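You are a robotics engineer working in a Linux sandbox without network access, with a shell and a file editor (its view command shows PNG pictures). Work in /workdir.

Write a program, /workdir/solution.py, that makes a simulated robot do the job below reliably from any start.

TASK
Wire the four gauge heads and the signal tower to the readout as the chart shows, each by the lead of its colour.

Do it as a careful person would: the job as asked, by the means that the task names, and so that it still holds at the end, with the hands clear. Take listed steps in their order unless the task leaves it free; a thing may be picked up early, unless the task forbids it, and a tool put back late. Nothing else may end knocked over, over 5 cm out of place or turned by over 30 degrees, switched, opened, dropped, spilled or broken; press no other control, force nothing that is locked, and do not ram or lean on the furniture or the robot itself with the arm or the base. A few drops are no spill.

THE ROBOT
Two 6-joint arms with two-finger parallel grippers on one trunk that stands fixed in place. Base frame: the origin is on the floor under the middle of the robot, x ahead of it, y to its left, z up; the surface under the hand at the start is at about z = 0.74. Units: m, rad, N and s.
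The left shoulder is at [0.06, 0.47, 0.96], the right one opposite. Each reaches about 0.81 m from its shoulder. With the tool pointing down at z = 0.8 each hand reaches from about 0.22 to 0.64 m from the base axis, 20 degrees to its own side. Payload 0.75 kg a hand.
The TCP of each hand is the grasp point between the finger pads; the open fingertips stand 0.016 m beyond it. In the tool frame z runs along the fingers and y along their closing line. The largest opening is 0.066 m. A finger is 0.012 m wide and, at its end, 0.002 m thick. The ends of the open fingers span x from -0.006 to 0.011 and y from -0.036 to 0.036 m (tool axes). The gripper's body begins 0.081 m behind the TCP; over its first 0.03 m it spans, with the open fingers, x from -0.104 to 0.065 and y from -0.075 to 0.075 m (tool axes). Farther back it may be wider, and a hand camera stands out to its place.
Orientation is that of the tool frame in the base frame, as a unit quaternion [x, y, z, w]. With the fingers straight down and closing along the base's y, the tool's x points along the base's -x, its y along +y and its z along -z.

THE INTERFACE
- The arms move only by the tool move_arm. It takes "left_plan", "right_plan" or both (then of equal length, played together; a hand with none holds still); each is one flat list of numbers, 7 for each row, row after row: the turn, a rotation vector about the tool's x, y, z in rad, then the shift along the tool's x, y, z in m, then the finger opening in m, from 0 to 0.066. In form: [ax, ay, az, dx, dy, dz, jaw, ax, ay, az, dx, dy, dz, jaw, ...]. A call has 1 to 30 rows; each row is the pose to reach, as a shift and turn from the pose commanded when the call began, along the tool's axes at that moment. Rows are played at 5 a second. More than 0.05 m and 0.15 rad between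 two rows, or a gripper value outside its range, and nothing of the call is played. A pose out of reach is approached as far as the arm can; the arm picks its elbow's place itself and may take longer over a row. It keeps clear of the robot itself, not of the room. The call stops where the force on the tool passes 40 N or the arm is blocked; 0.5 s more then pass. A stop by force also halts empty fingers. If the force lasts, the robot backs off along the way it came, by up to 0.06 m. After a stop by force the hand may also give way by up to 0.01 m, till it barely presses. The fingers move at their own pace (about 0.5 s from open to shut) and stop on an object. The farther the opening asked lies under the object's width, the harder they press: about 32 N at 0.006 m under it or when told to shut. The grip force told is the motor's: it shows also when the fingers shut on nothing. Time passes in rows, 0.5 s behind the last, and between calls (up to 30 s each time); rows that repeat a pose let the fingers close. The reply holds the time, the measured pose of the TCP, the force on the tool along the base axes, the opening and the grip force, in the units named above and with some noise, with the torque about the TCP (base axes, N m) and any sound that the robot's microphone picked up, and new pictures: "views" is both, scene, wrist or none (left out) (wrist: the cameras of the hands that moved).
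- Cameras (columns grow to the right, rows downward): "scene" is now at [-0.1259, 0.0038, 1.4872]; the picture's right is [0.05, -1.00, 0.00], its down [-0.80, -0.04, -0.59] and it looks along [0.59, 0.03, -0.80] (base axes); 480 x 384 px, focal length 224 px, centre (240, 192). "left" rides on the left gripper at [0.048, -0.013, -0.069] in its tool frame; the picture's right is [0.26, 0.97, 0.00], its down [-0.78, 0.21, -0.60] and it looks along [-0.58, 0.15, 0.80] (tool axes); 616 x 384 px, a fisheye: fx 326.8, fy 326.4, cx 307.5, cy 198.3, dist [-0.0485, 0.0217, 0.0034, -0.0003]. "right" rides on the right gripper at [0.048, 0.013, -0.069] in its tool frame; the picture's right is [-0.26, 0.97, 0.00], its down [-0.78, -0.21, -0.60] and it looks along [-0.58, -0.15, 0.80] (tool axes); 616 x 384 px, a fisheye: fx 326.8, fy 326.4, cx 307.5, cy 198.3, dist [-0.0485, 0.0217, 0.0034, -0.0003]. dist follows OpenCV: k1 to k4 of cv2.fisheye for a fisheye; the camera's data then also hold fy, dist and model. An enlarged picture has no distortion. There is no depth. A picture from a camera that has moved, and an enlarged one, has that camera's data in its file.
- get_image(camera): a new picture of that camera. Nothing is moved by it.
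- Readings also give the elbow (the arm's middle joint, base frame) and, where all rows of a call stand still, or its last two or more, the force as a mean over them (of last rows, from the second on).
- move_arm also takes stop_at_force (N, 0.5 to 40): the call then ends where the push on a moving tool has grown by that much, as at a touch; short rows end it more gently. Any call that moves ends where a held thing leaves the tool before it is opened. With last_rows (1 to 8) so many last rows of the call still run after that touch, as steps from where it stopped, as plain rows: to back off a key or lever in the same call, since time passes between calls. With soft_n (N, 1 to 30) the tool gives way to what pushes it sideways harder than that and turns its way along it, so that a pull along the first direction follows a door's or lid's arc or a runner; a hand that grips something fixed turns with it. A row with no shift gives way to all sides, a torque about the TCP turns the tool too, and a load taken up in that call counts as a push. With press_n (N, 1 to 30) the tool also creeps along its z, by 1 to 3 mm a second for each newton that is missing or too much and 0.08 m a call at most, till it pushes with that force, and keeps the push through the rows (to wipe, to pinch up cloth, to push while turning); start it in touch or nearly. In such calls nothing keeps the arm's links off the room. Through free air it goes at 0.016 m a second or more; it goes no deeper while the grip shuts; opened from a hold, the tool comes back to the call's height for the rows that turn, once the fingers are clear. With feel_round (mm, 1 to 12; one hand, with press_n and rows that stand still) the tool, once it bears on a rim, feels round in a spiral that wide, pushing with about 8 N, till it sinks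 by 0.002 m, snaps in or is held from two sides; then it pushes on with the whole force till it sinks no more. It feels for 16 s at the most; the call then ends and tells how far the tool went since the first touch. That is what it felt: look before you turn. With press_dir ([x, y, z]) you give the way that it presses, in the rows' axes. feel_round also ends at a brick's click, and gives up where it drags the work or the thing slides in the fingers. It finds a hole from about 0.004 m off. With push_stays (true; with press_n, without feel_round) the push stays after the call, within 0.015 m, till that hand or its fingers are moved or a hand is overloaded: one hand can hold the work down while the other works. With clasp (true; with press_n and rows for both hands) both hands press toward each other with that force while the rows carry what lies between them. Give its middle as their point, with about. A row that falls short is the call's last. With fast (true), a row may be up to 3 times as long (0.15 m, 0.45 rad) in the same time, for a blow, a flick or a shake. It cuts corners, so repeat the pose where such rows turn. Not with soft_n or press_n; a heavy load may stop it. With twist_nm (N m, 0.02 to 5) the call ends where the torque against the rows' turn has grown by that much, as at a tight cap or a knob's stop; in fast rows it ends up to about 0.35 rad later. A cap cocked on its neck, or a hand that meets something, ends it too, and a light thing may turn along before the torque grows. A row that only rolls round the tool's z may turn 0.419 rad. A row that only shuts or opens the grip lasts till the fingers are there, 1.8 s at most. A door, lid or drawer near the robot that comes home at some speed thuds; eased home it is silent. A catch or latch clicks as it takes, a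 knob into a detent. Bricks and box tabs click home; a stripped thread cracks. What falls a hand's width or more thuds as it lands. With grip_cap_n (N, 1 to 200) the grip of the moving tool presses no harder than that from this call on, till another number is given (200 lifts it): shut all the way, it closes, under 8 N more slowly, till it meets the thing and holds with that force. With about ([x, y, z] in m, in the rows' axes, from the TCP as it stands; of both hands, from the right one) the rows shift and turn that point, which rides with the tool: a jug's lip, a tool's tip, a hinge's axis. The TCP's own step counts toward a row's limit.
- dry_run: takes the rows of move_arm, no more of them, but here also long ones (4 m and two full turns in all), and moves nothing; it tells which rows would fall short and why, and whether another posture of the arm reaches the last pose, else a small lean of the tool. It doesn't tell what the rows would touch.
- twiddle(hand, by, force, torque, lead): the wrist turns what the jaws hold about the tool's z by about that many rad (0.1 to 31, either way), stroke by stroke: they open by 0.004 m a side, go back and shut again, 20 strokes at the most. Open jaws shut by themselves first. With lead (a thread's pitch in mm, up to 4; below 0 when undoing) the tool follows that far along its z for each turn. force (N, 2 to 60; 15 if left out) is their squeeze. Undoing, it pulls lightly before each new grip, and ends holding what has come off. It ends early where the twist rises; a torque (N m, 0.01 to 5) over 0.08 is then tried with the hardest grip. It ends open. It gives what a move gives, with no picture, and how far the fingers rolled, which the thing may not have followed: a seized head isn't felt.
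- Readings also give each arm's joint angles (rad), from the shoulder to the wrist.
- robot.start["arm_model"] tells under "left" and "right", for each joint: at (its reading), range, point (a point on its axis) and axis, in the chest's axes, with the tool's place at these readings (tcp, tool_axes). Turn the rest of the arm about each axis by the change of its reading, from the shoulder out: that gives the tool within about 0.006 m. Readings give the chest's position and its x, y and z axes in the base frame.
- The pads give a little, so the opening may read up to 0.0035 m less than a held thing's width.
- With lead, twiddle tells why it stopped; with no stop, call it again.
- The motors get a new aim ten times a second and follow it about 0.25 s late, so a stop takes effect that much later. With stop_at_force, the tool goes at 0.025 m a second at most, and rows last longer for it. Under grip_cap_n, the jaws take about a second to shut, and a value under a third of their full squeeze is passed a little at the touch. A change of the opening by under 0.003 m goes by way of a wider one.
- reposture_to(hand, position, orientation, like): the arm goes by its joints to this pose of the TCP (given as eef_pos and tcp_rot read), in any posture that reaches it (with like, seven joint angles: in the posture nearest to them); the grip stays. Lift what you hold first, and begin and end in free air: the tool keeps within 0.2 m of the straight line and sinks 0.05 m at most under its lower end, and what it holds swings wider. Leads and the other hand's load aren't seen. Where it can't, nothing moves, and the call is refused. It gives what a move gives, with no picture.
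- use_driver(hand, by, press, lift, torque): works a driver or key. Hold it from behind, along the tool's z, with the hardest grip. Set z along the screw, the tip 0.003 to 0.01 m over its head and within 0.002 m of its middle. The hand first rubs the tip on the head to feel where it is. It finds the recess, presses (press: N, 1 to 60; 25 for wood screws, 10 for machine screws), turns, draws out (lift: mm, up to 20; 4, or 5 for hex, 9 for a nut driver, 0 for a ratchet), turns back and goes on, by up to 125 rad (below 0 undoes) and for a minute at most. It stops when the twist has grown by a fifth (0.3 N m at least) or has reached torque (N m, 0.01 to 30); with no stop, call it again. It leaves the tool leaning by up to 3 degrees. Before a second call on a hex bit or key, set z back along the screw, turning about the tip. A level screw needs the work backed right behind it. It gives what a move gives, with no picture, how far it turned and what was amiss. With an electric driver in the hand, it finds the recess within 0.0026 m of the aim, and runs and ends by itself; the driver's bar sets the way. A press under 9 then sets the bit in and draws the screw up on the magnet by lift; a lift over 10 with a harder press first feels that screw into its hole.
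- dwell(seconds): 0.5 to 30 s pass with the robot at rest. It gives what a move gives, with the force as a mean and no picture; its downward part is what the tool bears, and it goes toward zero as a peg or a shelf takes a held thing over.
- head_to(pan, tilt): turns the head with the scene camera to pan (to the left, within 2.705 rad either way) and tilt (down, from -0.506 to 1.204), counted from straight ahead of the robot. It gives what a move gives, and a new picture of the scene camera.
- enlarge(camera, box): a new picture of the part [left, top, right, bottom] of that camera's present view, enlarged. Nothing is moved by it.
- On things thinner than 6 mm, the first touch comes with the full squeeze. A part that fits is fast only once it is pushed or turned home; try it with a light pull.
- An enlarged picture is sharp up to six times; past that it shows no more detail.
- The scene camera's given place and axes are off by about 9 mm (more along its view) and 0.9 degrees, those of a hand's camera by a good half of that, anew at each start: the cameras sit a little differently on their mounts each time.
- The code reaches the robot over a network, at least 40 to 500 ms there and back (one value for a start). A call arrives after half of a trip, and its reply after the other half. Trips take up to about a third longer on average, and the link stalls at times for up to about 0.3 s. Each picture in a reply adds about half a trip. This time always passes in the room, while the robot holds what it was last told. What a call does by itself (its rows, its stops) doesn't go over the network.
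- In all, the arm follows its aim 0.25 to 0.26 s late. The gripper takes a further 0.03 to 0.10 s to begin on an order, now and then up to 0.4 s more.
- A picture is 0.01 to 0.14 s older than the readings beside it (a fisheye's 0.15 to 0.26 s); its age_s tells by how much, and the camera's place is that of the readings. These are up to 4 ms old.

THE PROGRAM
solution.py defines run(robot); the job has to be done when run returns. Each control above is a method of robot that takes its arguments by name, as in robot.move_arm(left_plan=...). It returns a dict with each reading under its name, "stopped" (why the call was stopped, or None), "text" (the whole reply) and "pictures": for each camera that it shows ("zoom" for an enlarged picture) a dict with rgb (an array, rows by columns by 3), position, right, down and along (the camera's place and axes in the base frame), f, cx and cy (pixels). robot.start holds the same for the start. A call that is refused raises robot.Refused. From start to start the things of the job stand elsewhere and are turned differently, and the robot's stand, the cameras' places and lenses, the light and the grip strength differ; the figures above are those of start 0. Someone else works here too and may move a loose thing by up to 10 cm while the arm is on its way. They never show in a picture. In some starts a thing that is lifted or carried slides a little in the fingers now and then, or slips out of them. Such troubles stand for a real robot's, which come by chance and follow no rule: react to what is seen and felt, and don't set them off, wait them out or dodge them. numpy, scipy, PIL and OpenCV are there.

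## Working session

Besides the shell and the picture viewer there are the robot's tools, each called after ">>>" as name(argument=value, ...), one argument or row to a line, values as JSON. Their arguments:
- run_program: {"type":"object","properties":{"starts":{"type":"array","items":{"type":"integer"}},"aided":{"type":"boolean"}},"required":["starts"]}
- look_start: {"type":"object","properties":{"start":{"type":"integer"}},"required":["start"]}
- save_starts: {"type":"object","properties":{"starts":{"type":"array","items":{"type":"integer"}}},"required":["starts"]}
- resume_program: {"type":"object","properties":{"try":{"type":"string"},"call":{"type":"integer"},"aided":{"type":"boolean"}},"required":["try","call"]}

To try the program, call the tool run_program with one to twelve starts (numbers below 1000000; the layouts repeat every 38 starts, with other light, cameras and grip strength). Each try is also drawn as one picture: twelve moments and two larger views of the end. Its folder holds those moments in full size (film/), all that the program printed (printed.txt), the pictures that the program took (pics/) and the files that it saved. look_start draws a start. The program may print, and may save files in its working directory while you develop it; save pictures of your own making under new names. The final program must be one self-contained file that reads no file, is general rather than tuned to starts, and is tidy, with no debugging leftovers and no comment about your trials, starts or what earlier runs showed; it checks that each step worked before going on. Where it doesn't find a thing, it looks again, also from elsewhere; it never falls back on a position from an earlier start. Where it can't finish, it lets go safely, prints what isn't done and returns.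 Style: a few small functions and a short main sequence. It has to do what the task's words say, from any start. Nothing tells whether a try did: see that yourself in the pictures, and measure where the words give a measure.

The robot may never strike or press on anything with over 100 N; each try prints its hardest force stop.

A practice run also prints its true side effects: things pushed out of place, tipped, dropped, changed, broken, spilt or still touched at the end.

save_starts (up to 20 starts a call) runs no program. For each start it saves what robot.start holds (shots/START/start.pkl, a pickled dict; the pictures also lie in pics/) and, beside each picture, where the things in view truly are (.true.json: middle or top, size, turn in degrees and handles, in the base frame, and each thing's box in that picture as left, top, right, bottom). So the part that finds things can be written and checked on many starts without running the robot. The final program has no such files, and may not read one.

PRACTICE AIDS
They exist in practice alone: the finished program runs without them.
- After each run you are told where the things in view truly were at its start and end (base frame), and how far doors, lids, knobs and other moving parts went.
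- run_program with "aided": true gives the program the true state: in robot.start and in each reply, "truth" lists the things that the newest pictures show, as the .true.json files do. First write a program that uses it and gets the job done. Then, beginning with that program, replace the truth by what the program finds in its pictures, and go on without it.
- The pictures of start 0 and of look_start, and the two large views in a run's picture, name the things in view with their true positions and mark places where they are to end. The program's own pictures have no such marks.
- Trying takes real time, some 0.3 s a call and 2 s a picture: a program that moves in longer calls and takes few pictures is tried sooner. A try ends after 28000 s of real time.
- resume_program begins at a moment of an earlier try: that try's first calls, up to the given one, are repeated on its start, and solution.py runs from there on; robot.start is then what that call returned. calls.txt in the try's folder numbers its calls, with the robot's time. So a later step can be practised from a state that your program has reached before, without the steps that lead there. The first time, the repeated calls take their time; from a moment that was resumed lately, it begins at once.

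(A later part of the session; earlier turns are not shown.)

```bash
cd /workdir && cat src/c_arm.py src/d_calibration.py src/e_bench.py
```

```text
# ---------------------------------------------------------------- an arm

FINGERTIP = frame((0, np.pi, 0), (0.0075, 0, 0.0165))      # the hand's frame in the tool's
STICTION = np.array([3.5, 12, 7, 4, 4, 2]) * 1e-3           # rad that a joint trails its aim
STIFFNESS = np.array([66, 200, 235, 52, 110, 9])            # N m a rad
REACH = 0.6                                                 # from the shoulder to the wrist
WIDE, AJAR, SHUT = 0.066, 0.029, 0.0


@cache
def hand_points(opening):
    """Points on the fingers, the gripper's body, its cameras and the wrist."""
    parts = [lattice((-0.012, 0.025), np.linspace(-0.075, 0.075, 11), (0.09, 0.118)),
             lattice((0.045, 0.065, 0.085, 0.105), (-0.025, 0, 0.025), (0.115, 0.155)),
             lattice((-0.058, -0.041), (-0.027, 0, 0.027), (0.08, 0.105)),
             lattice((-0.035, 0.035), (-0.035, 0.035), (0.16, 0.2, 0.25))]
    for height in (0, 0.008, 0.016, 0.025, 0.035, 0.045, 0.055, 0.065, 0.078):
        grown = min(height, 0.065)
        side = opening / 2 + 0.002 + 0.28 * grown
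        parts.append(lattice(np.linspace(-0.31 * grown, 0.009 + 0.41 * grown, 4), (-side, side), (height,)))
    return np.vstack(parts)


class Arm:
    """An arm with soft joints whose readings are off by errors that calibration finds."""

    def __init__(self, robot, side):
        model, chest = robot.start["arm_model"][side], np.array(robot.start["chest position"])
        axes, points, self.rest, self.limits = (np.delete(model[key], 2, 0)
                                                for key in ("axis", "point", "at", "range"))
        self.axes, self.points = unit(axes), points + chest
        self.tool_at_rest = frame(turn_of(np.transpose(model["tool_axes"])), model["tcp"] + chest)
        self.robot, self.side, self.sign = robot, side, 1 if side == "left" else -1
        self.take(robot.start)
        self.aim, self.aim_known, self.jaw = self.tool, True, WIDE
        self.mount = inverse(self.tool @ FINGERTIP) @ given_pose(robot.start["pictures"][side])
        self.errors = np.zeros(12)                           # joint offsets, base shift, camera turn
        self.lags = np.array([-STICTION, STICTION])          # when turning back, and forth

    def chain(self, angles):
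        """The tool's pose at these angles, and its Jacobian."""
        link, axes, points = np.eye(4), [], []
        for axis, point, angle in zip(self.axes, self.points, angles - self.rest):
            axes.append(link[:3, :3] @ axis)
            points.append(apply(link, point))
            joint = frame(axis * angle)
            joint[:3, 3] = point - joint[:3, :3] @ point
            link = link @ joint
        tool = link @ self.tool_at_rest
        return tool, np.hstack([axes, np.cross(axes, tool[:3, 3] - points)]).T

    def unchain(self, goal, angles):
        for _ in range(25):
            tool, jacobian = self.chain(angles)
            miss = np.r_[turn_of(goal[:3, :3] @ tool[:3, :3].T), goal[:3, 3] - tool[:3, 3]]
            if np.abs(miss).max() < 1e-5:
                break
            step = np.linalg.solve(jacobian.T @ jacobian + 1e-5 * np.eye(6), jacobian.T @ miss)
            angles = angles + step * min(1, 0.5 / np.abs(step).max())
        return angles

    def hand_at(self, angles):
        return frame(place=self.errors[6:9]) @ self.chain(angles + self.errors[:6])[0] @ FINGERTIP

    def camera_at(self, angles):
        return self.hand_at(angles) @ frame(self.errors[9:]) @ self.mount

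    def angles_for(self, hand, near):
        tool = frame(place=-self.errors[6:9]) @ hand @ inverse(FINGERTIP)
        return self.unchain(tool, near + self.errors[:6]) - self.errors[:6]

    def strain(self, angles, push):
        """How far each joint gives when the fingertips push with that force."""
        tool, jacobian = self.chain(angles + self.errors[:6])
        return jacobian.T @ np.r_[np.cross(tool[:3, :3] @ FINGERTIP[:3, 3], push), push] / STIFFNESS

    def wrist(self, hand):
        """The way from the shoulder to the wrist."""
        return apply(hand, (0.0075, 0, 0.216)) - self.points[1]

    def posture(self, hand):
        """Joint angles well within the arm's range that put the hand there, or None."""
        wrist = self.wrist(hand)
        if not 0.12 < np.linalg.norm(wrist) < REACH + 0.01:
            return None
        heading = np.arctan2(wrist[1], wrist[0]) * self.axes[0, 2]
        angles = np.array([heading, 0.4, 1.2, 0, 1.3, 0])
        tool, jacobian = self.chain(angles)
        angles[5] = turn_of(hand @ inverse(tool @ FINGERTIP)) @ jacobian[:3, 5]
        angles = (self.angles_for(hand, angles) + np.pi) % (2 * np.pi) - np.pi
        within = np.all((angles > self.limits[:, 0] + 0.05) & (angles < self.limits[:, 1] - 0.05))
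        easy = angles[2] > 0.25 and abs(angles[3]) < 2 and angles[4] > 0.2 and abs(angles[5]) < 2.9
        return angles if within and easy and distance(self.hand_at(angles), hand) < 0.001 else None

    @property
    def hand(self):
        return self.hand_at(self.angles)

    @property
    def holding(self):
        return self.jaw == SHUT and self.opening > 0.001

    def take(self, reply):
        self.tool = frame(Rotation.from_quat(reply[self.side + "_tcp_rot"]).as_rotvec(),
                          reply[self.side + "_eef_pos"])
        self.angles = self.unchain(self.tool, np.delete(reply[self.side + "_joint angles"], 2))
        self.opening, self.force = reply[self.side + "_opening"], np.array(reply[self.side + "_force"])
        self.clicked = bool(re.search(r"heard:.*(snap|click)", reply.get("text", "")))

    def play(self, rows):
        plan = [float(value) for row in rows for value in (*turn_of(row), *row[:3, 3], self.jaw)]
        reply = self.robot.move_arm(**{self.side + "_plan": plan})
        self.take(reply)
        self.aim = frame(turn_of(self.aim @ rows[-1]), apply(self.aim, rows[-1][:3, 3]))
        if reply["stopped"] or re.search("commanded pose is now|out of reach", reply["text"]):
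            self.aim, self.aim_known = self.tool, False
            raise Setback(f"the {self.side} arm fell short ({reply['stopped'] or 'out of reach'})")

    def renew_aim(self):
        """In free air: commands the present pose outright, since rows count from the last command."""
        self.aim, self.aim_known = self.tool, True
        self.take(self.robot.reposture_to(
            hand=self.side, position=self.aim[:3, 3].tolist(), like=np.insert(self.angles, 2, 0).tolist(),
            orientation=Rotation.from_matrix(self.aim[:3, :3]).as_quat().tolist()))

    def send(self, postures):
        """Aims the joints at each posture in turn."""
        aims = [self.aim]
        for angles in np.clip(postures, self.limits[:, 0] + 0.05, self.limits[:, 1] - 0.02):
            aims += between(aims[-1], self.chain(angles)[0], 0.048)
        aims = aims[1:] + aims[-1:]
        for first in range(0, len(aims), 30):
            self.play(inverse(self.aim) @ aims[first:first + 30])

    def follow(self, path, learn=0.0, push=(0, 0, 0)):
        """Moves the hand along poses; each joint is led by its lag, and by what a push asks of it."""
        postures = [self.angles]
        for hand in path:
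            postures.append(self.angles_for(hand, postures[-1]))
        forth = np.clip((postures[-1] - postures[-2]) / 0.003 + 0.5, 0, 1)
        lead = self.lags[0] * (1 - forth) + self.lags[1] * forth + self.strain(postures[-1], push)
        self.send(np.array(postures[1:]) + lead)
        gain = learn * np.array([0.7, 1, 0.8, 0.5, 0.5, 0.5]) * np.where([forth < 0.25, forth > 0.75], 1, 0.4)
        self.lags = np.sort(np.clip(self.lags + gain * (postures[-1] - self.angles), -0.04, 0.04), 0)

    def go(self, hand, learn=0.0):
        self.follow(between(self.hand, hand, 0.02), learn)

    def grip(self, opening):
        self.jaw = opening
        self.play([np.eye(4)] * 3)

    def look(self):
        return View(self.robot.get_image(camera=self.side)["pictures"][self.side], self.camera_at(self.angles))

    def look_at(self, point, width):
        """An enlarged picture, that many metres wide, round a point."""
        view = View(self.robot.start["pictures"][self.side], self.camera_at(self.angles))
        half = min(view.focal[0] * width / 2 / np.linalg.norm(point - view.camera[:3, 3]), 150)
        middle = np.clip(view.project(point), half, np.array(view.rgb.shape[1::-1]) - half)
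        reply = self.robot.enlarge(camera=self.side, box=np.r_[middle - half, middle + half].round().tolist())
        return View(reply["pictures"]["zoom"], view.camera)


# ---------------------------------------------------------------- calibration

ARM_DOUBT = np.r_[np.radians([1, 1, 1, 3, 3, 3]), [0.005] * 3, np.radians([0.5] * 3)]
HEAD_DOUBT = np.r_[np.radians([0.8] * 3), 0.007, 0.007, 0.018]
VIEWPOINTS = ((-0.18, 0.06, 0.19, -10, -10, 38), (-0.12, 0.0, 0.11, 0, -20, 30),
              (-0.13, 0.03, 0.12, 40, -10, 25), (-0.10, 0.05, 0.17, 65, 0, 12),
              (-0.12, 0.15, 0.08, 0, 10, 20), (-0.12, 0.24, 0.12, 10, -15, 15),
              (-0.12, 0.12, 0.12, -45, 0, 30), (-0.10, 0.13, 0.17, -75, 0, 20),
              (-0.19, 0.05, 0.06, -30, 0, 18))


def centre_mount(arm, views):
    """Shifts the hand camera's place so that the open fingertips lie where it sees them."""
    grey = np.max([blur(view.rgb.mean(2), 0.7) for view in views], 0)
    labels, parts = blobs(grey < 0.6 * np.median(grey[:80]))
    fingers = np.isin(labels, [k for k, _, top, _, height, _ in parts if top + height == len(grey)])
    rays = views[0].rays(np.argwhere(fingers)[:, ::-1]) @ arm.mount[:3, :3].T
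    rays, eye = rays / -rays[:, 2:], arm.mount[:3, 3]
    x, y, _ = (eye + rays * eye[2]).T
    tips = [rays[np.argmin(np.where(side * y > 0, x + 0.5 * side * y, 1))] for side in (1, -1)]
    seen_from = -np.mean(tips, 0) * arm.opening / (tips[0][1] - tips[1][1])
    if np.linalg.norm(seen_from - eye) < 0.025:
        arm.mount[:3, 3] = seen_from


def match_rings(view, marks, sockets, doubt):
    """(ray in the camera, socket) for the marks that one small turn of the camera explains."""
    seen = view.rays([pixel for _, pixel, _ in marks])
    places = apply(inverse(view.camera), [socket.at[:3, 3] for socket in sockets])
    expected, sizes = unit(places), 0.018 * view.focal[0] / np.linalg.norm(places, axis=1)
    pairs = np.array([(m, s) for m, (ring, _, size) in enumerate(marks) for s, socket in enumerate(sockets)
                      if ring is socket.ring and 0.7 < size / sizes[s] < 1.4
                      and np.linalg.norm(seen[m] - expected[s]) < 3 * doubt])
    best, most = [], 1.0
    for two in itertools.combinations(pairs, 2):
        m, s = np.transpose(two)
        if m[0] != m[1] and s[0] != s[1]:
            turn = Rotation.align_vectors(expected[s], seen[m])[0]
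            miss = np.linalg.norm(turn.apply(seen[pairs[:, 0]]) - expected[pairs[:, 1]], axis=1) / 0.03
            score = np.maximum(1 - miss ** 2, 0).sum() - 0.2 * (turn.magnitude() / doubt) ** 2
            if score > most:
                best, most = pairs[miss < 1], score
    return [(seen[m], sockets[s]) for m, s in best]


def adjust(bench, sightings):
    """Fits the errors of the arms and of the scene camera to (arm, angles, matched rings)."""
    rays = apply(inverse(bench.camera), [socket.at[:3, 3] for socket in bench.sockets])
    doubts = np.r_[HEAD_DOUBT, ARM_DOUBT, ARM_DOUBT]

    def misses(scaled):
        bench.camera_error, bench.arms[0].errors, bench.arms[1].errors = np.split(scaled * doubts, (6, 18))
        camera = bench.camera
        for socket, ray in zip(bench.sockets, rays @ camera[:3, :3].T):
            socket.at[:3, 3] = camera[:3, 3] + ray * (SOCKET_Z - camera[2, 3]) / ray[2]
        found = [(distance(a.at, b.at) - PORT_PITCH) / 0.0003 for a, b in zip(bench.ports, bench.ports[1:])]
        for arm, angles, matches in sightings:
            into_camera = inverse(arm.camera_at(angles))
            for ray, socket in matches:
                found.extend((unit(apply(into_camera, socket.at[:3, 3])) - ray) / 0.005)
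        return np.r_[scaled, np.arcsinh(found)]

    start = np.r_[bench.camera_error, bench.arms[0].errors, bench.arms[1].errors] / doubts
    misses(start + least_squares(lambda step: misses(start + step), 0 * start, method="lm", ftol=1e-3).x)


def calibrate(bench):
    """Each hand looks at the sockets from several sides, which shows how its readings are off."""
    sightings = []
    adjust(bench, sightings)
    bench.align_ports(bench.ports)
    for arm, port in zip(bench.arms, (bench.ports[0], bench.ports[-1])):
        mirror = (1, arm.sign, 1, arm.sign, arm.sign, 1)
        hands = [port.at @ pose(*np.multiply(viewpoint, mirror)) for viewpoint in VIEWPOINTS]
        shots = [(angles, view := arm.look(), ring_marks(view)) for angles in bench.tour(arm, hands)]
        centre_mount(arm, [view for _, view, _ in shots])
        known = 0
        for angles, view, marks in sorted(shots, key=lambda shot: -len(shot[2])):
            view.camera = arm.camera_at(angles)
            matches = match_rings(view, marks, bench.sockets, 0.03 if known else 0.09) if marks else []
            if len(matches) >= (2 if known else 5):
                known += 1
                sightings.append((arm, angles, matches))
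                adjust(bench, sightings)
        if known < 3:
            raise Setback(f"the {arm.side} hand saw too few sockets")


# ---------------------------------------------------------------- the bench

TABLE = (np.eye(4), (0, -1, 0), (1, 1, TABLE_Z))
PLATFORM = (np.eye(4), (-0.3, -0.8, 0.6), (PLATFORM_EDGE, 0.8, PLATFORM_Z))


class Bench:
    """The arms, the sockets and what the scene camera last saw."""

    def __init__(self, robot):
        self.robot = robot
        self.arms = [Arm(robot, "left"), Arm(robot, "right")]
        self.overview = robot.head_to(pan=0, tilt=0.9)["pictures"]["scene"]
        self.camera_error = np.zeros(6)
        self.ports, self.heads, self.plugs = [], [], []
        self.readout = self.top = None
        self.courses = {}

    @property
    def camera(self):
        return given_pose(self.overview) @ frame(*np.split(self.camera_error, 2))

    @property
    def sockets(self):
        return self.ports + self.heads

    def empty(self, colour):
        return [socket for socket in self.sockets if socket.colour == colour and not socket.done]

    def loose(self, colour):
        return [plug for plug in self.plugs if plug.colour == colour]

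    def devices(self, moved=()):
        """Boxes round the devices; moved gives the poses of those heads that are to stand elsewhere."""
        places = {head: head.at for head in self.heads} | dict(moved)
        boxes = [(at, *box) for head, at in places.items() for box in head.shape]
        return boxes if self.readout is None else [(self.readout, *READOUT_SHAPE), *boxes]

    def obstacles(self, moved=()):
        return [PLATFORM, *self.devices(moved), *((s.at, *PLUG_SHAPE) for s in self.sockets if s.done)]

    def photograph(self, far_point):
        """A sharp picture of the bench up to a point, put together from enlargements."""
        self.overview = self.robot.get_image(camera="scene")["pictures"]["scene"]
        whole, tile = View(self.overview, self.camera), np.array([80, 64])
        corners = whole.project([(0.2, 0.5, TABLE_Z), (0.2, -0.5, TABLE_Z), far_point])
        counts = np.ceil(np.ptp(corners, axis=0) / tile).astype(int)
        first = np.array([corners[:2, 0].mean(), corners[:2, 1].mean()]) - counts * tile * (0.5, 1)
        first = np.clip(first.astype(int), 0, whole.rgb.shape[1::-1] - counts * tile)
        pictures, tiles = [], []
        for left, top in first + lattice(*map(range, counts))[:, :2].astype(int) * tile:
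            box = np.r_[left, top, (left, top) + tile]
            pictures.append(self.robot.enlarge(camera="scene", box=box.tolist())["pictures"]["zoom"])
            rgb = pictures[-1]["rgb"].astype(np.float32)
            small = cv2.resize(rgb, tile, interpolation=cv2.INTER_AREA).sum(2) + 1
            gains = whole.rgb[box[1]:box[3], box[0]:box[2]].sum(2) / small
            tiles.append(rgb * np.median(gains[small >= small.mean()]))
        rgb = np.hstack([np.vstack(column) for column in np.split(np.array(tiles), counts[0])])
        return View({**pictures[0], "rgb": rgb}, self.camera)

    def travel(self, arm, goal, lowest=0.9, load=np.zeros((0, 3))):
        """Takes the hand to a pose by the shortest way that keeps clear of things."""
        start, last = arm.hand, arm.posture(goal)
        if last is None:
            raise Setback(f"out of the {arm.side} arm's reach")
        points, boxes = np.vstack([hand_points(max(arm.opening, arm.jaw)), load]), self.obstacles()
        turns = [arm.hand_at(angles) for angles in np.linspace(arm.angles, last, 9)]
        turning = 8 * max(np.linalg.norm(turn_of(inverse(a) @ b)) for a, b in zip(turns, turns[1:]))
        step = 0.03 if len(load) else 0.044

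        def way(height, back):
            up, over = (frame(place=(0, 0, max(0, height - end[2, 3]))) @ end for end in (start, goal))
            leave, arrive = up[:3, 3] - (back, 0, 0), over[:3, 3] - back * levelled(goal)[:3, 0]
            count = int(max(np.linalg.norm(arrive - leave) / step, turning / 0.125)) + 2
            across = [frame(turn_of(arm.hand_at(angles)), place) for angles, place
                      in zip(np.linspace(arm.angles, last, count), np.linspace(leave, arrive, count))]
            stops = [start, up, *across, over, goal]
            return [hand for a, b in zip(stops, stops[1:]) if np.abs(a - b).max() > 1e-3
                    for hand in between(a, b, step)] or [goal]

        def cost(path):
            crowding = sum(max(0, 1 - clearance(apply(hand, points), boxes) / 0.015) ** 3 for hand in path)
            overreach = 30 * max(0, max(np.linalg.norm(arm.wrist(hand)) for hand in path) - REACH)
            return crowding + overreach + sum(distance(a, b) for a, b in zip([start] + path, path))

        arm.follow(min((way(lowest + rise, back) for rise in (0, 0.03, 0.06, 0.1, 0.14)
                        for back in (0, 0.04, 0.09)), key=cost), learn=0.8)
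        if distance(arm.hand, goal) > (0.025 if arm.aim_known else 0.1):
            raise Setback(f"the {arm.side} hand did not arrive")

    def park(self, arm):
        self.travel(arm, pose(0.28, 0.5 * arm.sign, 1.03), 0.93)
        if not arm.aim_known:
            arm.renew_aim()

    def tour(self, arm, hands, until=bool):
        """Halts at each of those poses that the hand can safely take, then parks it."""
        arm.jaw = WIDE
        for hand in hands:
            free = clearance(apply(hand, hand_points(WIDE)), self.obstacles()) > 0.025
            if not until() and free and arm.posture(hand) is not None:
                self.travel(arm, hand, 0.88)
                yield arm.angles
        self.park(arm)

    def align_ports(self, seen):
        """Places the readout and all its sockets by those that were seen."""
        sides = {port: PORT_PITCH * ((len(self.ports) - 1) / 2 - k) for k, port in enumerate(self.ports)}
        self.readout = levelled(facing(seen[0], seen[-1])) @ pose(y=-(sides[seen[0]] + sides[seen[-1]]) / 2)
        for port, side in sides.items():
            port.at = self.readout @ pose(y=side)

    def recognise(self, found):
        """Takes sockets that were seen empty for known ones, by label and place; returns the others."""
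        scores = np.array([[word_match(new.word, old.word) + 0.5 * (distance(new.at, old.at) < 0.02 + 0.02 * old.lost)
                            - distance(new.at, old.at) - (new.ring is not old.ring)
                            for old in self.sockets] for new in found]).reshape(-1, len(self.sockets))
        seen = {self.sockets[old]: found[new] for new, old in zip(*linear_sum_assignment(scores, maximize=True))
                if scores[new, old] > 0.68}
        for socket, sight in seen.items():
            socket.at, socket.done, socket.lost = sight.at, False, False
        if seen.keys() & self.ports:
            self.align_ports([port for port in self.ports if port in seen])
        return [sight for sight in found if sight not in seen.values()]

    def survey(self):
        """Looks where the sockets and the loose plugs are now, and which sockets are empty."""
        view = self.photograph((max(s.at[0, 3] for s in self.sockets) + 0.03, 0, SOCKET_Z + 0.04))
        self.recognise(find_sockets(view))
        self.plugs = []
        self.top = self.note_plugs(view)

    def note_plugs(self, view):
        top = TopView(view, [PLATFORM, *self.devices()])
        for colour in filter(self.empty, COLOURS):
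            known = [(s.at, 0.026) for s in self.sockets if s.done and s.colour == colour]
            known += [(plug.at, 0.014) for plug in self.loose(colour)]
            taken = [(view.on_level(view.project(middle_of(at)), TopView.CORNER[2]), reach) for at, reach in known]
            fresh = [at for at in top.plugs(colour)
                     if all(np.linalg.norm(middle_of(at) - place) > reach for place, reach in taken)
                     and clearance(middle_of(at)[None], self.devices()) > 0.002]
            for at in fresh[:2 - len(taken)]:
                at = fit_plug(view, colour, at, (0, 0, 0.06, 0.0015, 0.0015, 0))[0]
                self.plugs.append(Plug(at, colour, top))
        return top


def assign_colours(bench, chart):
    for end, sockets in enumerate((bench.heads, bench.ports)):
        scores = [[word_match(chart[colour][end], socket.word) if colour in chart else 0.6
                   for colour in COLOURS] for socket in sockets]
        for k, colour in zip(*linear_sum_assignment(scores, maximize=True)):
            sockets[k].colour = COLOURS[colour]


def search_heads(bench):
    """Looks with the hand cameras for the sockets of heads that the scene camera does not show."""
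    def complete():
        return sum(not head.lost for head in bench.heads) >= len(COLOURS)

    lost = [head.at for head in bench.heads if head.lost]
    for arm in sorted(bench.arms, key=lambda arm: -arm.sign * (lost[0][1, 3] if lost else -1)):
        own = sorted((head for head in bench.heads if arm.sign * (head.at - bench.readout)[1, 3] > 0),
                     key=lambda head: -arm.sign * head.at[1, 3])
        places = lost + [head.at @ pose(x, y) for x, y in ((0.12, 0), (0, 0.11), (0, -0.11)) for head in own]
        hands = [place @ pose(yaw=yaw * arm.sign) @ pose(-0.11, 0, 0.155, tilt=22)
                 for place in places for yaw in (-45, -20, 40)]
        if not complete():
            for _ in bench.tour(arm, hands, until=complete):
                found = find_sockets(arm.look_at(apply(arm.hand, (0.045, 0, -0.185)), 0.24))
                fresh = [socket for socket in bench.recognise([s for s in found if s.ring is HEAD_RING])
                         if clearance(apply(socket.at, [HEAD_MIDDLE]), bench.devices()) > 0.02]
                bench.heads += fresh[:len(COLOURS) - len(bench.heads)]
    for head in bench.heads:
        head.lost = False


def search_chart(bench, chart):
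    """Reads further rows of the chart with the hand cameras."""
    for arm in bench.arms:
        hands = [bench.readout @ pose(-0.03, side * arm.sign, 0.27, -100 * side * arm.sign, 0, 55)
                 for side in (0.05, 0.15)]
        if len(chart) < len(COLOURS) - 1:
            for _ in bench.tour(arm, hands):
                view = arm.look_at(apply(bench.readout, (0.2, 0, 0.16)), 0.4)
                chart = read_chart(view, bench.readout) | chart
    return chart


def search_plugs(bench, colour):
    """Looks along the bench with the hand cameras, beginning where most of that lead shows."""
    def complete():
        return len(bench.loose(colour)) >= len(bench.empty(colour))

    shown = (bench.top.maps[colour] * bench.top.inland)[:, :350].sum(1) + 1e-6
    near = TopView.CORNER[1] + np.average(np.arange(len(shown)), weights=shown) / 1000
    for arm in sorted(bench.arms, key=lambda arm: -arm.sign * near):
        hands = [pose(0.29, y * arm.sign, 0.9, -90 * arm.sign)
                 for y in sorted((0.08, 0.2, 0.32, 0.44, 0.56), key=lambda y: abs(y - 0.05 - arm.sign * near))]
        if not complete():
            for _ in bench.tour(arm, hands, until=complete):
                bench.note_plugs(arm.look())


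def read_station(bench):
    """Finds the sockets, and from the chart which colour of lead each is to get."""
    for arm in bench.arms:
        bench.park(arm)
    view = bench.photograph((0.85, 0, 1.05))
    sockets = find_sockets(view)
    bench.ports, bench.heads = find_ports(view, sockets), [s for s in sockets if s.ring is HEAD_RING]
    if len(bench.ports) != len(COLOURS) or not bench.heads:
        raise Setback("the readout's sockets are not all in view")
    calibrate(bench)
    bench.align_ports(bench.ports)
    view.camera = bench.camera
    chart = search_chart(bench, read_chart(view, bench.readout))
    if len(chart) < len(COLOURS) - 1:
        raise Setback("the chart could not be read")
    search_heads(bench)
    assign_colours(bench, chart)
    bench.heads = [head for head in bench.heads if head.colour]
    for head in bench.heads:
        head.origin = head.at.copy()
    bench.note_plugs(view)
    bench.courses = {colour: course(bench.loose(colour)) for colour in COLOURS if len(bench.loose(colour)) == 2}
```

```bash
cd /workdir && cat src/f_plan.py src/g_job.py
```

```text
# ---------------------------------------------------------------- choosing what to do next

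STANDOFF, CABLE_STEP = 0.014, 0.007
PLUG_POINTS = lattice((PIN, 0, -0.015, -0.03, -0.045), (-0.006, 0.006), (-0.007,))
FINGER_ROOM = lattice(np.linspace(-0.024, -0.006, 7), (-0.016, -0.012, 0.012, 0.016))
# The hand's poses in the plug's frame, each with what it costs: for plugging in, and for shifting.
GRIPS = [(abs(tilt - 23) / 20, pose(-back, 0, -0.0044, tilt=tilt))
         for tilt, back in ((23, 0.02), (15, 0.021), (29, 0.019), (36, 0.018))]
ANY_GRIPS = [(cost + (yaw > 0), pose(-BODY / 2, yaw=yaw) @ pose(BODY / 2) @ grip) for yaw in (0, 180)
             for cost, grip in GRIPS + [(1, pose(-0.018, 0, -0.0044))]]


@dataclass(eq=False)
class Hold:
    """How an arm holds a plug at one place; at is the plug's frame there, rolled with the hand."""
    cost: float
    arm: Arm
    grip: np.ndarray
    at: np.ndarray
    roll: float


@dataclass(eq=False)
class Move:
    """What is done with a plug next, on its way to a socket: connect, hand_over or tug."""
    cost: float
    action: Callable
    plug: Plug
    pick: Hold
    place: Hold
    socket: Socket


def holds(arms, grips, at, approach, rolls, boxes, opening=AJAR):
    """For each grip and arm, the best lean round a frame's x axis with which the hand fits there."""
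    steps = np.array([[at @ frame((np.radians(roll), 0, 0)) @ step for step in approach] for roll in rolls])
    boxes = [box for box in boxes if clearance(at[None, :3, 3], [box]) < 0.2]
    for cost, grip in grips:
        hands = steps @ grip
        points = hand_points(opening) @ hands[..., :3, :3].swapaxes(2, 3) + hands[..., None, :3, 3]
        rooms = np.broadcast_to(clearance(points.reshape(len(rolls), -1, 3), boxes), len(rolls))
        costs = cost + 3 * ramp(rooms, 0.012, 0) ** 2 + (np.array(rolls) / max(*rolls, 1)) ** 2
        for arm in arms:
            for k in np.argsort(costs):
                if rooms[k] > 0.001 and all(arm.posture(hand) is not None for hand in hands[k]):
                    yield Hold(costs[k], arm, grip, at @ pose(roll=rolls[k]), rolls[k])
                    break


def cheapest(options):
    return min(options, key=lambda option: option.cost, default=None)


def bench_holds(arms, grips, at, boxes):
    return holds(arms, grips, at, (pose(), pose(z=0.045)), range(-24, 25, 8), boxes)


def socket_holds(arms, at, boxes):
    approach = (pose(-0.004), pose(-PIN - STANDOFF))
    free = clearance(apply(at @ approach[1], PLUG_POINTS), boxes) > 0.001
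    return holds(arms, GRIPS, at, approach, range(-48, 49, 8), boxes) if free else []


def tangle(plug):
    """How much other leads lie on a plug, or where the fingers come down beside it."""
    top = plug.top
    total = top.mean(top.clutter, plug.at, FINGER_ROOM)
    for colour in set(COLOURS) - {plug.colour}:
        rear = -0.025 if colour == "black" else -0.045
        total += 2 * top.mean(top.maps[colour], plug.at, lattice(np.linspace(rear, 0.012, 20), (-0.002, 0, 0.002)))
    return total


def curve_between(a, b, length):
    """A smooth curve of that length, seen from above, that leaves both frames backward."""
    t = np.linspace(0, 1, 30)
    weights = np.transpose([(1 - t) ** 3, 3 * t * (1 - t) ** 2, 3 * t ** 2 * (1 - t), t ** 3])
    curves = [weights @ np.vstack([apply(a, ends), apply(b, ends[::-1])])[:, :2]
              for bulge in np.arange(0.01, 0.36, 0.005) for ends in [lattice((0, -bulge), (0,))]]
    return min(np.float32(curves), key=lambda curve: abs(cv2.arcLength(curve, False) - length))


def route(bench, colour):
    """Roughly the curve in which a lead lies once both its ends are in."""
    a, b = ([socket.at @ pose(-BODY - BOOT) for socket in bench.sockets if socket.colour == colour] * 2)[:2]
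    return curve_between(a, b, CABLE)


def underfoot(socket, plugs, reach):
    """How many of these plugs lie where a lead that leaves the socket comes down."""
    return sum(ramp(distance(plug.at, socket.at @ pose(-0.04)), reach, reach / 2) for plug in plugs)


def hindrance(bench, colour):
    """How much a lead, once it is in, would lie on the other leads' plugs and before their sockets."""
    curve, others = route(bench, colour), [plug for plug in bench.plugs if plug.colour != colour]
    plugs = [cv2.pointPolygonTest(curve, middle_of(plug.at)[:2], True) for plug in others]
    sockets = [cv2.pointPolygonTest(curve, apply(socket.at, (-0.03, 0, 0))[:2], True)
               for socket in bench.sockets if socket.colour != colour and not socket.done]
    tautness = np.linalg.norm(curve[0] - curve[-1]) / CABLE
    return (tautness * (ramp(np.array(plugs), -0.08, -0.01).sum() + ramp(np.abs(sockets), 0.04, 0.02).sum())
            + sum(underfoot(socket, others, 0.12) for socket in bench.empty(colour)))


def stopover(bench, move):
    """A free place on the bench where one hand can lay the plug for the one that plugs it in."""
    boxes, around = bench.obstacles(), lattice(np.linspace(-0.045, 0.025, 24), np.linspace(-0.025, 0.025, 17))
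    anchors = [s.at @ pose(-0.05) for s in bench.sockets if s.done and s.colour == move.plug.colour]

    def cost(spot):
        turn = np.linalg.norm(turn_of(inverse(move.plug.at) @ spot))
        return (12 * (1 - bench.top.mean(bench.top.bare, spot, around)) + 0.4 * turn
                + 2 * distance(spot, move.plug.at) + 4 * abs(spot[1, 3] - move.socket.at[1, 3]))

    spots = [pose(x, y, TABLE_Z + PLUG_RADIUS, yaw) for x, y, yaw
             in lattice(np.arange(0.28, 0.5, 0.03), np.arange(-0.42, 0.43, 0.03), range(-90, 91, 30))]
    spots = [spot for spot in spots if 0.04 < distance(spot, move.plug.at) < 0.45
             and all(distance(spot, anchor) < 0.7 * CABLE for anchor in anchors)]
    for spot in sorted(spots, key=cost):
        if clearance(apply(spot, PLUG_POINTS), boxes) > 0.05:
            ways = [cheapest(holds([hold.arm], [(0, hold.grip)], spot, (pose(), pose(0.015, 0, 0.045)), (0, -8, 8), boxes))
                    for hold in (move.pick, move.place)]
            if all(ways):
                return ways[0]
    return None


def cable_of(plug):
    """Frames along the cable that leaves a plug, x pointing back to the plug."""
    def shown(at):
        return plug.top.mean(plug.top.maps[plug.colour], at, lattice(np.linspace(-0.024, -0.002, 12), (-0.001, 0.001)))

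    at = plug.at @ pose(-BODY - BOOT)
    while shown(at := max((at @ pose(yaw=yaw) for yaw in range(-30, 31, 5)), key=shown)) > 0.15:
        at = at @ pose(-CABLE_STEP)
        yield at


def course(plugs):
    """Points over a loose lead: as far as it shows from either plug, and bridged where it is hidden."""
    steps = int(0.8 * CABLE / CABLE_STEP)
    short, long = sorted(([plug.at @ pose(-BODY - BOOT), *list(itertools.islice(cable_of(plug), steps))[:-2]]
                          for plug in plugs), key=len)
    short = short[:steps // 2]
    long = long[:steps - len(short)]
    hidden = curve_between(short[-1], long[-1], CABLE - CABLE_STEP * (len(short) + len(long) - 2))
    return np.insert(np.vstack([hidden, [at[:2, 3] for at in short + long]]), 2, SOCKET_Z, 1)


def tugs(bench, plug):
    """Moves that draw a plug by its cable out of where it lies."""
    boxes, top = bench.obstacles(), plug.top
    for at in itertools.islice(cable_of(plug), 0, 16, 2):
        pick = cheapest(bench_holds(bench.arms, ANY_GRIPS, at @ pose(z=-0.005), boxes))
        for yaw, length in itertools.product((-50, -25, 0, 25, 50), (0.05, 0.07, 0.09) if pick else ()):
            shift = frame(place=-length * (at @ pose(yaw=yaw))[:3, 0])
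            place = cheapest(holds([pick.arm], [(0, pick.grip)], shift @ at, [pose()], (0, -16, 16), boxes))
            if place:
                cramp = ramp(clearance(apply(shift @ plug.at, PLUG_POINTS), boxes), 0.06, 0.01)
                clutter = tangle(Plug(shift @ plug.at, plug.colour, top)) + top.mean(top.clutter, at, FINGER_ROOM)
                clutter += 0.5 * ramp(top.mean(top.maps[plug.colour], at, lattice((-0.02, -0.014), (0,))), 0.6, 0.2)
                cost = 3.5 + (pick.cost + place.cost) / 2 + 8 * clutter + 3 * cramp + abs(yaw) / 80
                yield Move(cost + 5 * distance(at, plug.at), tug, plug, pick, place, bench.empty(plug.colour)[0])


def plug_moves(bench, plug, ways):
    """All moves for one plug; ways holds for each empty socket how a hand fits there."""
    picks = list(bench_holds(bench.arms, ANY_GRIPS, plug.at, bench.obstacles()))
    others = [other for other in bench.plugs if other is not plug]
    costs = {socket: 4 * distance(plug.at, socket.at) + 3 * underfoot(socket, others, 0.08)
             for socket in ways if ways[socket]}
    for socket, cost in costs.items():
        for pick, place in itertools.product(picks, ways[socket]):
            direct = pick.arm is place.arm and np.allclose(pick.grip, place.grip)
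            yield Move(cost + 12 * tangle(plug) + pick.cost + place.cost + 2.5 * (not direct),
                       connect if direct else hand_over, plug, pick, place, socket)
    for move in tugs(bench, plug) if costs else ():
        move.cost += min(cost + cheapest(ways[socket]).cost for socket, cost in costs.items())
        yield move


def repetition(move, earlier):
    """How much a move is like an earlier one that left its socket empty."""
    if move.plug.colour != earlier.plug.colour or move.action is not earlier.action:
        return 0
    return (0.5 * (move.socket is earlier.socket) + 0.5 * (move.pick.arm is earlier.pick.arm)
            + 0.5 * (move.pick.grip is earlier.pick.grip) + 1.5 * (distance(move.pick.at, earlier.pick.at) < 0.01)
            + 1.0 * (move.action is not connect))


def lead_order(bench):
    """The colours still to do: a lead that is begun comes first, then what hinders least."""
    def cost(colour):
        missing = max(len(bench.empty(colour)) - len(bench.loose(colour)), 0)
        return (20 * len(bench.empty(colour)) + 3 * hindrance(bench, colour)
                + 5 * sum(map(tangle, bench.loose(colour))) + missing)

    return sorted(filter(bench.empty, COLOURS), key=cost)


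def choose_move(bench, colour, in_vain):
    """The best next move for one lead, or None."""
    ways = {socket: list(socket_holds(bench.arms, socket.at, bench.obstacles())) for socket in bench.empty(colour)}
    moves = []
    for plug in bench.loose(colour):
        for move in plug_moves(bench, plug, ways):
            move.cost += sum(repetition(move, earlier) for earlier in in_vain)
            moves.append(move)
    stuck = set()
    for move in sorted(moves, key=lambda move: move.cost):
        if move.action is not hand_over:
            return move
        if (move.plug, move.pick.arm, move.place.arm) not in stuck:
            stuck.add((move.plug, move.pick.arm, move.place.arm))
            move.place = stopover(bench, move)
            if move.place:
                return move
    return None


# ---------------------------------------------------------------- handling a plug

CARRY_Z = SOCKET_Z + 0.025
# Where the pin is aimed, one after the other: toward the arm's own side, and up.
NUDGES = np.array([(0.6, 0.6), (0.6, 0.6), (2, 0.5), (0.5, 2), (0.5, -1.2), (-1.2, 0.3)]) / 1000


def see_held(arm, colour, held):
    """A close view of the held plug, and its pose in the hand."""
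    if not 0.009 < arm.opening < 0.017:
        raise Setback(f"the fingers do not hold the {colour} plug")
    view = arm.look_at((arm.hand @ held)[:3, 3], 0.06)
    for doubt in (1, 2.5):
        spread = (0, 0.07 * doubt, 0.03, 0.003 * doubt, 0.001, 0.002 * doubt)
        at, found = fit_plug(view, colour, arm.hand @ held, spread)
        if found > 0.5 / doubt ** 0.4:
            return view, inverse(arm.hand) @ at
    raise Setback(f"the {colour} plug sits badly between the fingers")


def pick_up(bench, move):
    """Takes the plug off the bench; returns its pose in the hand."""
    arm, colour, at = move.pick.arm, move.plug.colour, move.plug.at

    def above(height):
        return at @ pose(roll=move.pick.roll) @ pose(z=height) @ move.pick.grip

    arm.jaw = AJAR - 0.0002 * abs(move.pick.roll)
    bench.travel(arm, above(0.045))
    for height, doubt in ((0.03, 0.005), (0.018, 0.002)):
        arm.go(above(height), learn=0.7)
        view = arm.look_at(middle_of(at), 0.085)
        at, found = fit_plug(view, colour, at, (0, 0.03, 20 * doubt, doubt, doubt, 0.002))
        if found < 0.4:
            raise Setback(f"the {colour} plug is not where it was")
        at = levelled(at)
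    arm.go(above(0.009), learn=0.5)
    arm.go(above(0))
    arm.grip(SHUT)
    arm.go(above(0.04), learn=0.7)
    return see_held(arm, colour, inverse(move.pick.grip))[1]


def lay_down(bench, hold):
    bench.travel(hold.arm, pose(z=0.002) @ hold.at @ hold.grip, CARRY_Z, apply(inverse(hold.grip), PLUG_POINTS))


def hand_before(move, held, gap, nudge=(0, 0)):
    """The hand's pose when the tip of the pin is that far in front of the socket."""
    side, up = nudge
    return move.socket.at @ pose(-PIN - gap, side * move.place.arm.sign, up, roll=move.place.roll) @ inverse(held)


def depth_in(move, held):
    return (inverse(move.socket.at) @ move.place.arm.hand @ held)[0, 3] + PIN


def see_socket(view, socket, doubt, enough):
    at, found = fit_ring(view, socket.ring, socket.at, (0, 0, 0.05, doubt, doubt, 0.7 * doubt))
    if found > enough:
        socket.at = at
    return found > enough


def line_up(move, held, nudge):
    """Brings the pin close before the socket, by sight of both; returns the plug's pose in the hand."""
    arm, socket = move.place.arm, move.socket
    for aside in (0, 0.007, 0.014):
        if aside:
            arm.go(hand_before(move, held, STANDOFF, (-aside, 0)))
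        view, held = see_held(arm, socket.colour, held)
        if see_socket(view, socket, 0.004, 0.42):
            break
    else:
        socket.lost = True
        raise Setback(f"the socket for the {socket.colour} plug is not where it was")
    if aside:
        arm.go(hand_before(move, held, STANDOFF + 0.002, nudge))
    arm.go(hand_before(move, held, 0.011, nudge), learn=0.6)
    view, held = see_held(arm, socket.colour, held)
    see_socket(view, socket, 0.0015, 0.33)
    arm.go(hand_before(move, held, 0.007, nudge), learn=0.6)
    if distance(arm.hand, hand_before(move, held, 0.007, nudge)) > 0.007:
        raise Setback(f"something holds the {socket.colour} plug back")
    if clearance(apply(pose(roll=move.place.roll) @ inverse(held), hand_points(arm.opening)),
                 [(np.eye(4), *socket.shape[0])]) < 0:
        raise Setback(f"the {socket.colour} plug is held too near its pin")
    return held


def enter(move, held, nudge):
    """Sets the pin in the hole with little force; False if it has missed."""
    arm = move.place.arm
    arm.go(hand_before(move, held, 0.003, nudge), learn=0.4)
    arm.follow([hand_before(move, held, gap, nudge) for gap in (0.001, -0.001, -0.002, -0.003, -0.005, -0.008)])
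    return depth_in(move, held) > 0.003


def push_home(move, held):
    """Pushes harder and harder till the click, bearing down a little so that the device stays."""
    arm, axis = move.place.arm, move.socket.at[:3, 0]
    path = [frame(place=(PIN - short - depth_in(move, held)) * axis) @ arm.hand for short in (0.004, 0)]
    for force in (7, 9.5, 12, 14, 16, 18, 21):
        arm.follow(path, push=force * (axis - (0, 0, 0.25)))
        if arm.clicked:
            return
        off_line = np.linalg.norm(np.cross((arm.hand - path[-1])[:3, 3], axis))
        if off_line > 0.0035 or depth_in(move, held) > PIN + 0.006:
            break
    raise Setback(f"the {move.socket.colour} plug did not click")


def connect(bench, move):
    arm, socket, held = move.place.arm, move.socket, pick_up(bench, move)
    bench.travel(arm, hand_before(move, held, STANDOFF), CARRY_Z, apply(held, PLUG_POINTS))
    for nudge in NUDGES:
        try:
            held = line_up(move, held, nudge)
            if enter(move, held, nudge):
                push_home(move, held)
                socket.at[:2, 3], socket.done = (arm.hand @ held)[:2, 3], True
                return
        finally:
            if not socket.done:
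                arm.go(hand_before(move, held, STANDOFF))
    raise Setback(f"the {socket.colour} plug did not find its socket")


def hand_over(bench, move):
    pick_up(bench, move)
    lay_down(bench, move.place)


def tug(bench, move):
    arm, hand = move.pick.arm, move.pick.at @ move.pick.grip
    arm.jaw = AJAR - 0.005
    bench.travel(arm, pose(z=0.04) @ hand)
    for height in (0.025, 0.014):
        arm.go(pose(z=height) @ hand, learn=0.7)
    for height in np.arange(0.007, -0.004, -0.002):
        arm.follow([pose(z=height + 0.002) @ hand, pose(z=height) @ hand])
        if arm.force[2] > 5:
            break
    arm.grip(SHUT)
    arm.go(pose(z=0.012) @ hand)
    if not arm.holding:
        raise Setback(f"the fingers missed the {move.plug.colour} cable")
    arm.go(pose(z=0.005) @ move.place.at @ move.place.grip)


def withdraw(bench, arm):
    """Eases off, lets go and takes the hand out of the way."""
    for _ in range(3):
        with suppress(Setback):
            if arm.holding:
                arm.go(arm.hand)
                arm.grip(min(arm.opening + 0.016, WIDE))
            arm.go(arm.hand @ pose(z=0.035))
            bench.park(arm)
            return


def carry_out(bench, move):
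    arm, lags = move.pick.arm, move.pick.arm.lags
    try:
        move.action(bench, move)
    except Setback as setback:
        print(f"Looking again: {setback}.")
        arm.lags = lags
        if arm.holding:
            with suppress(Setback):
                lay_down(bench, move.pick)
    withdraw(bench, arm)
```

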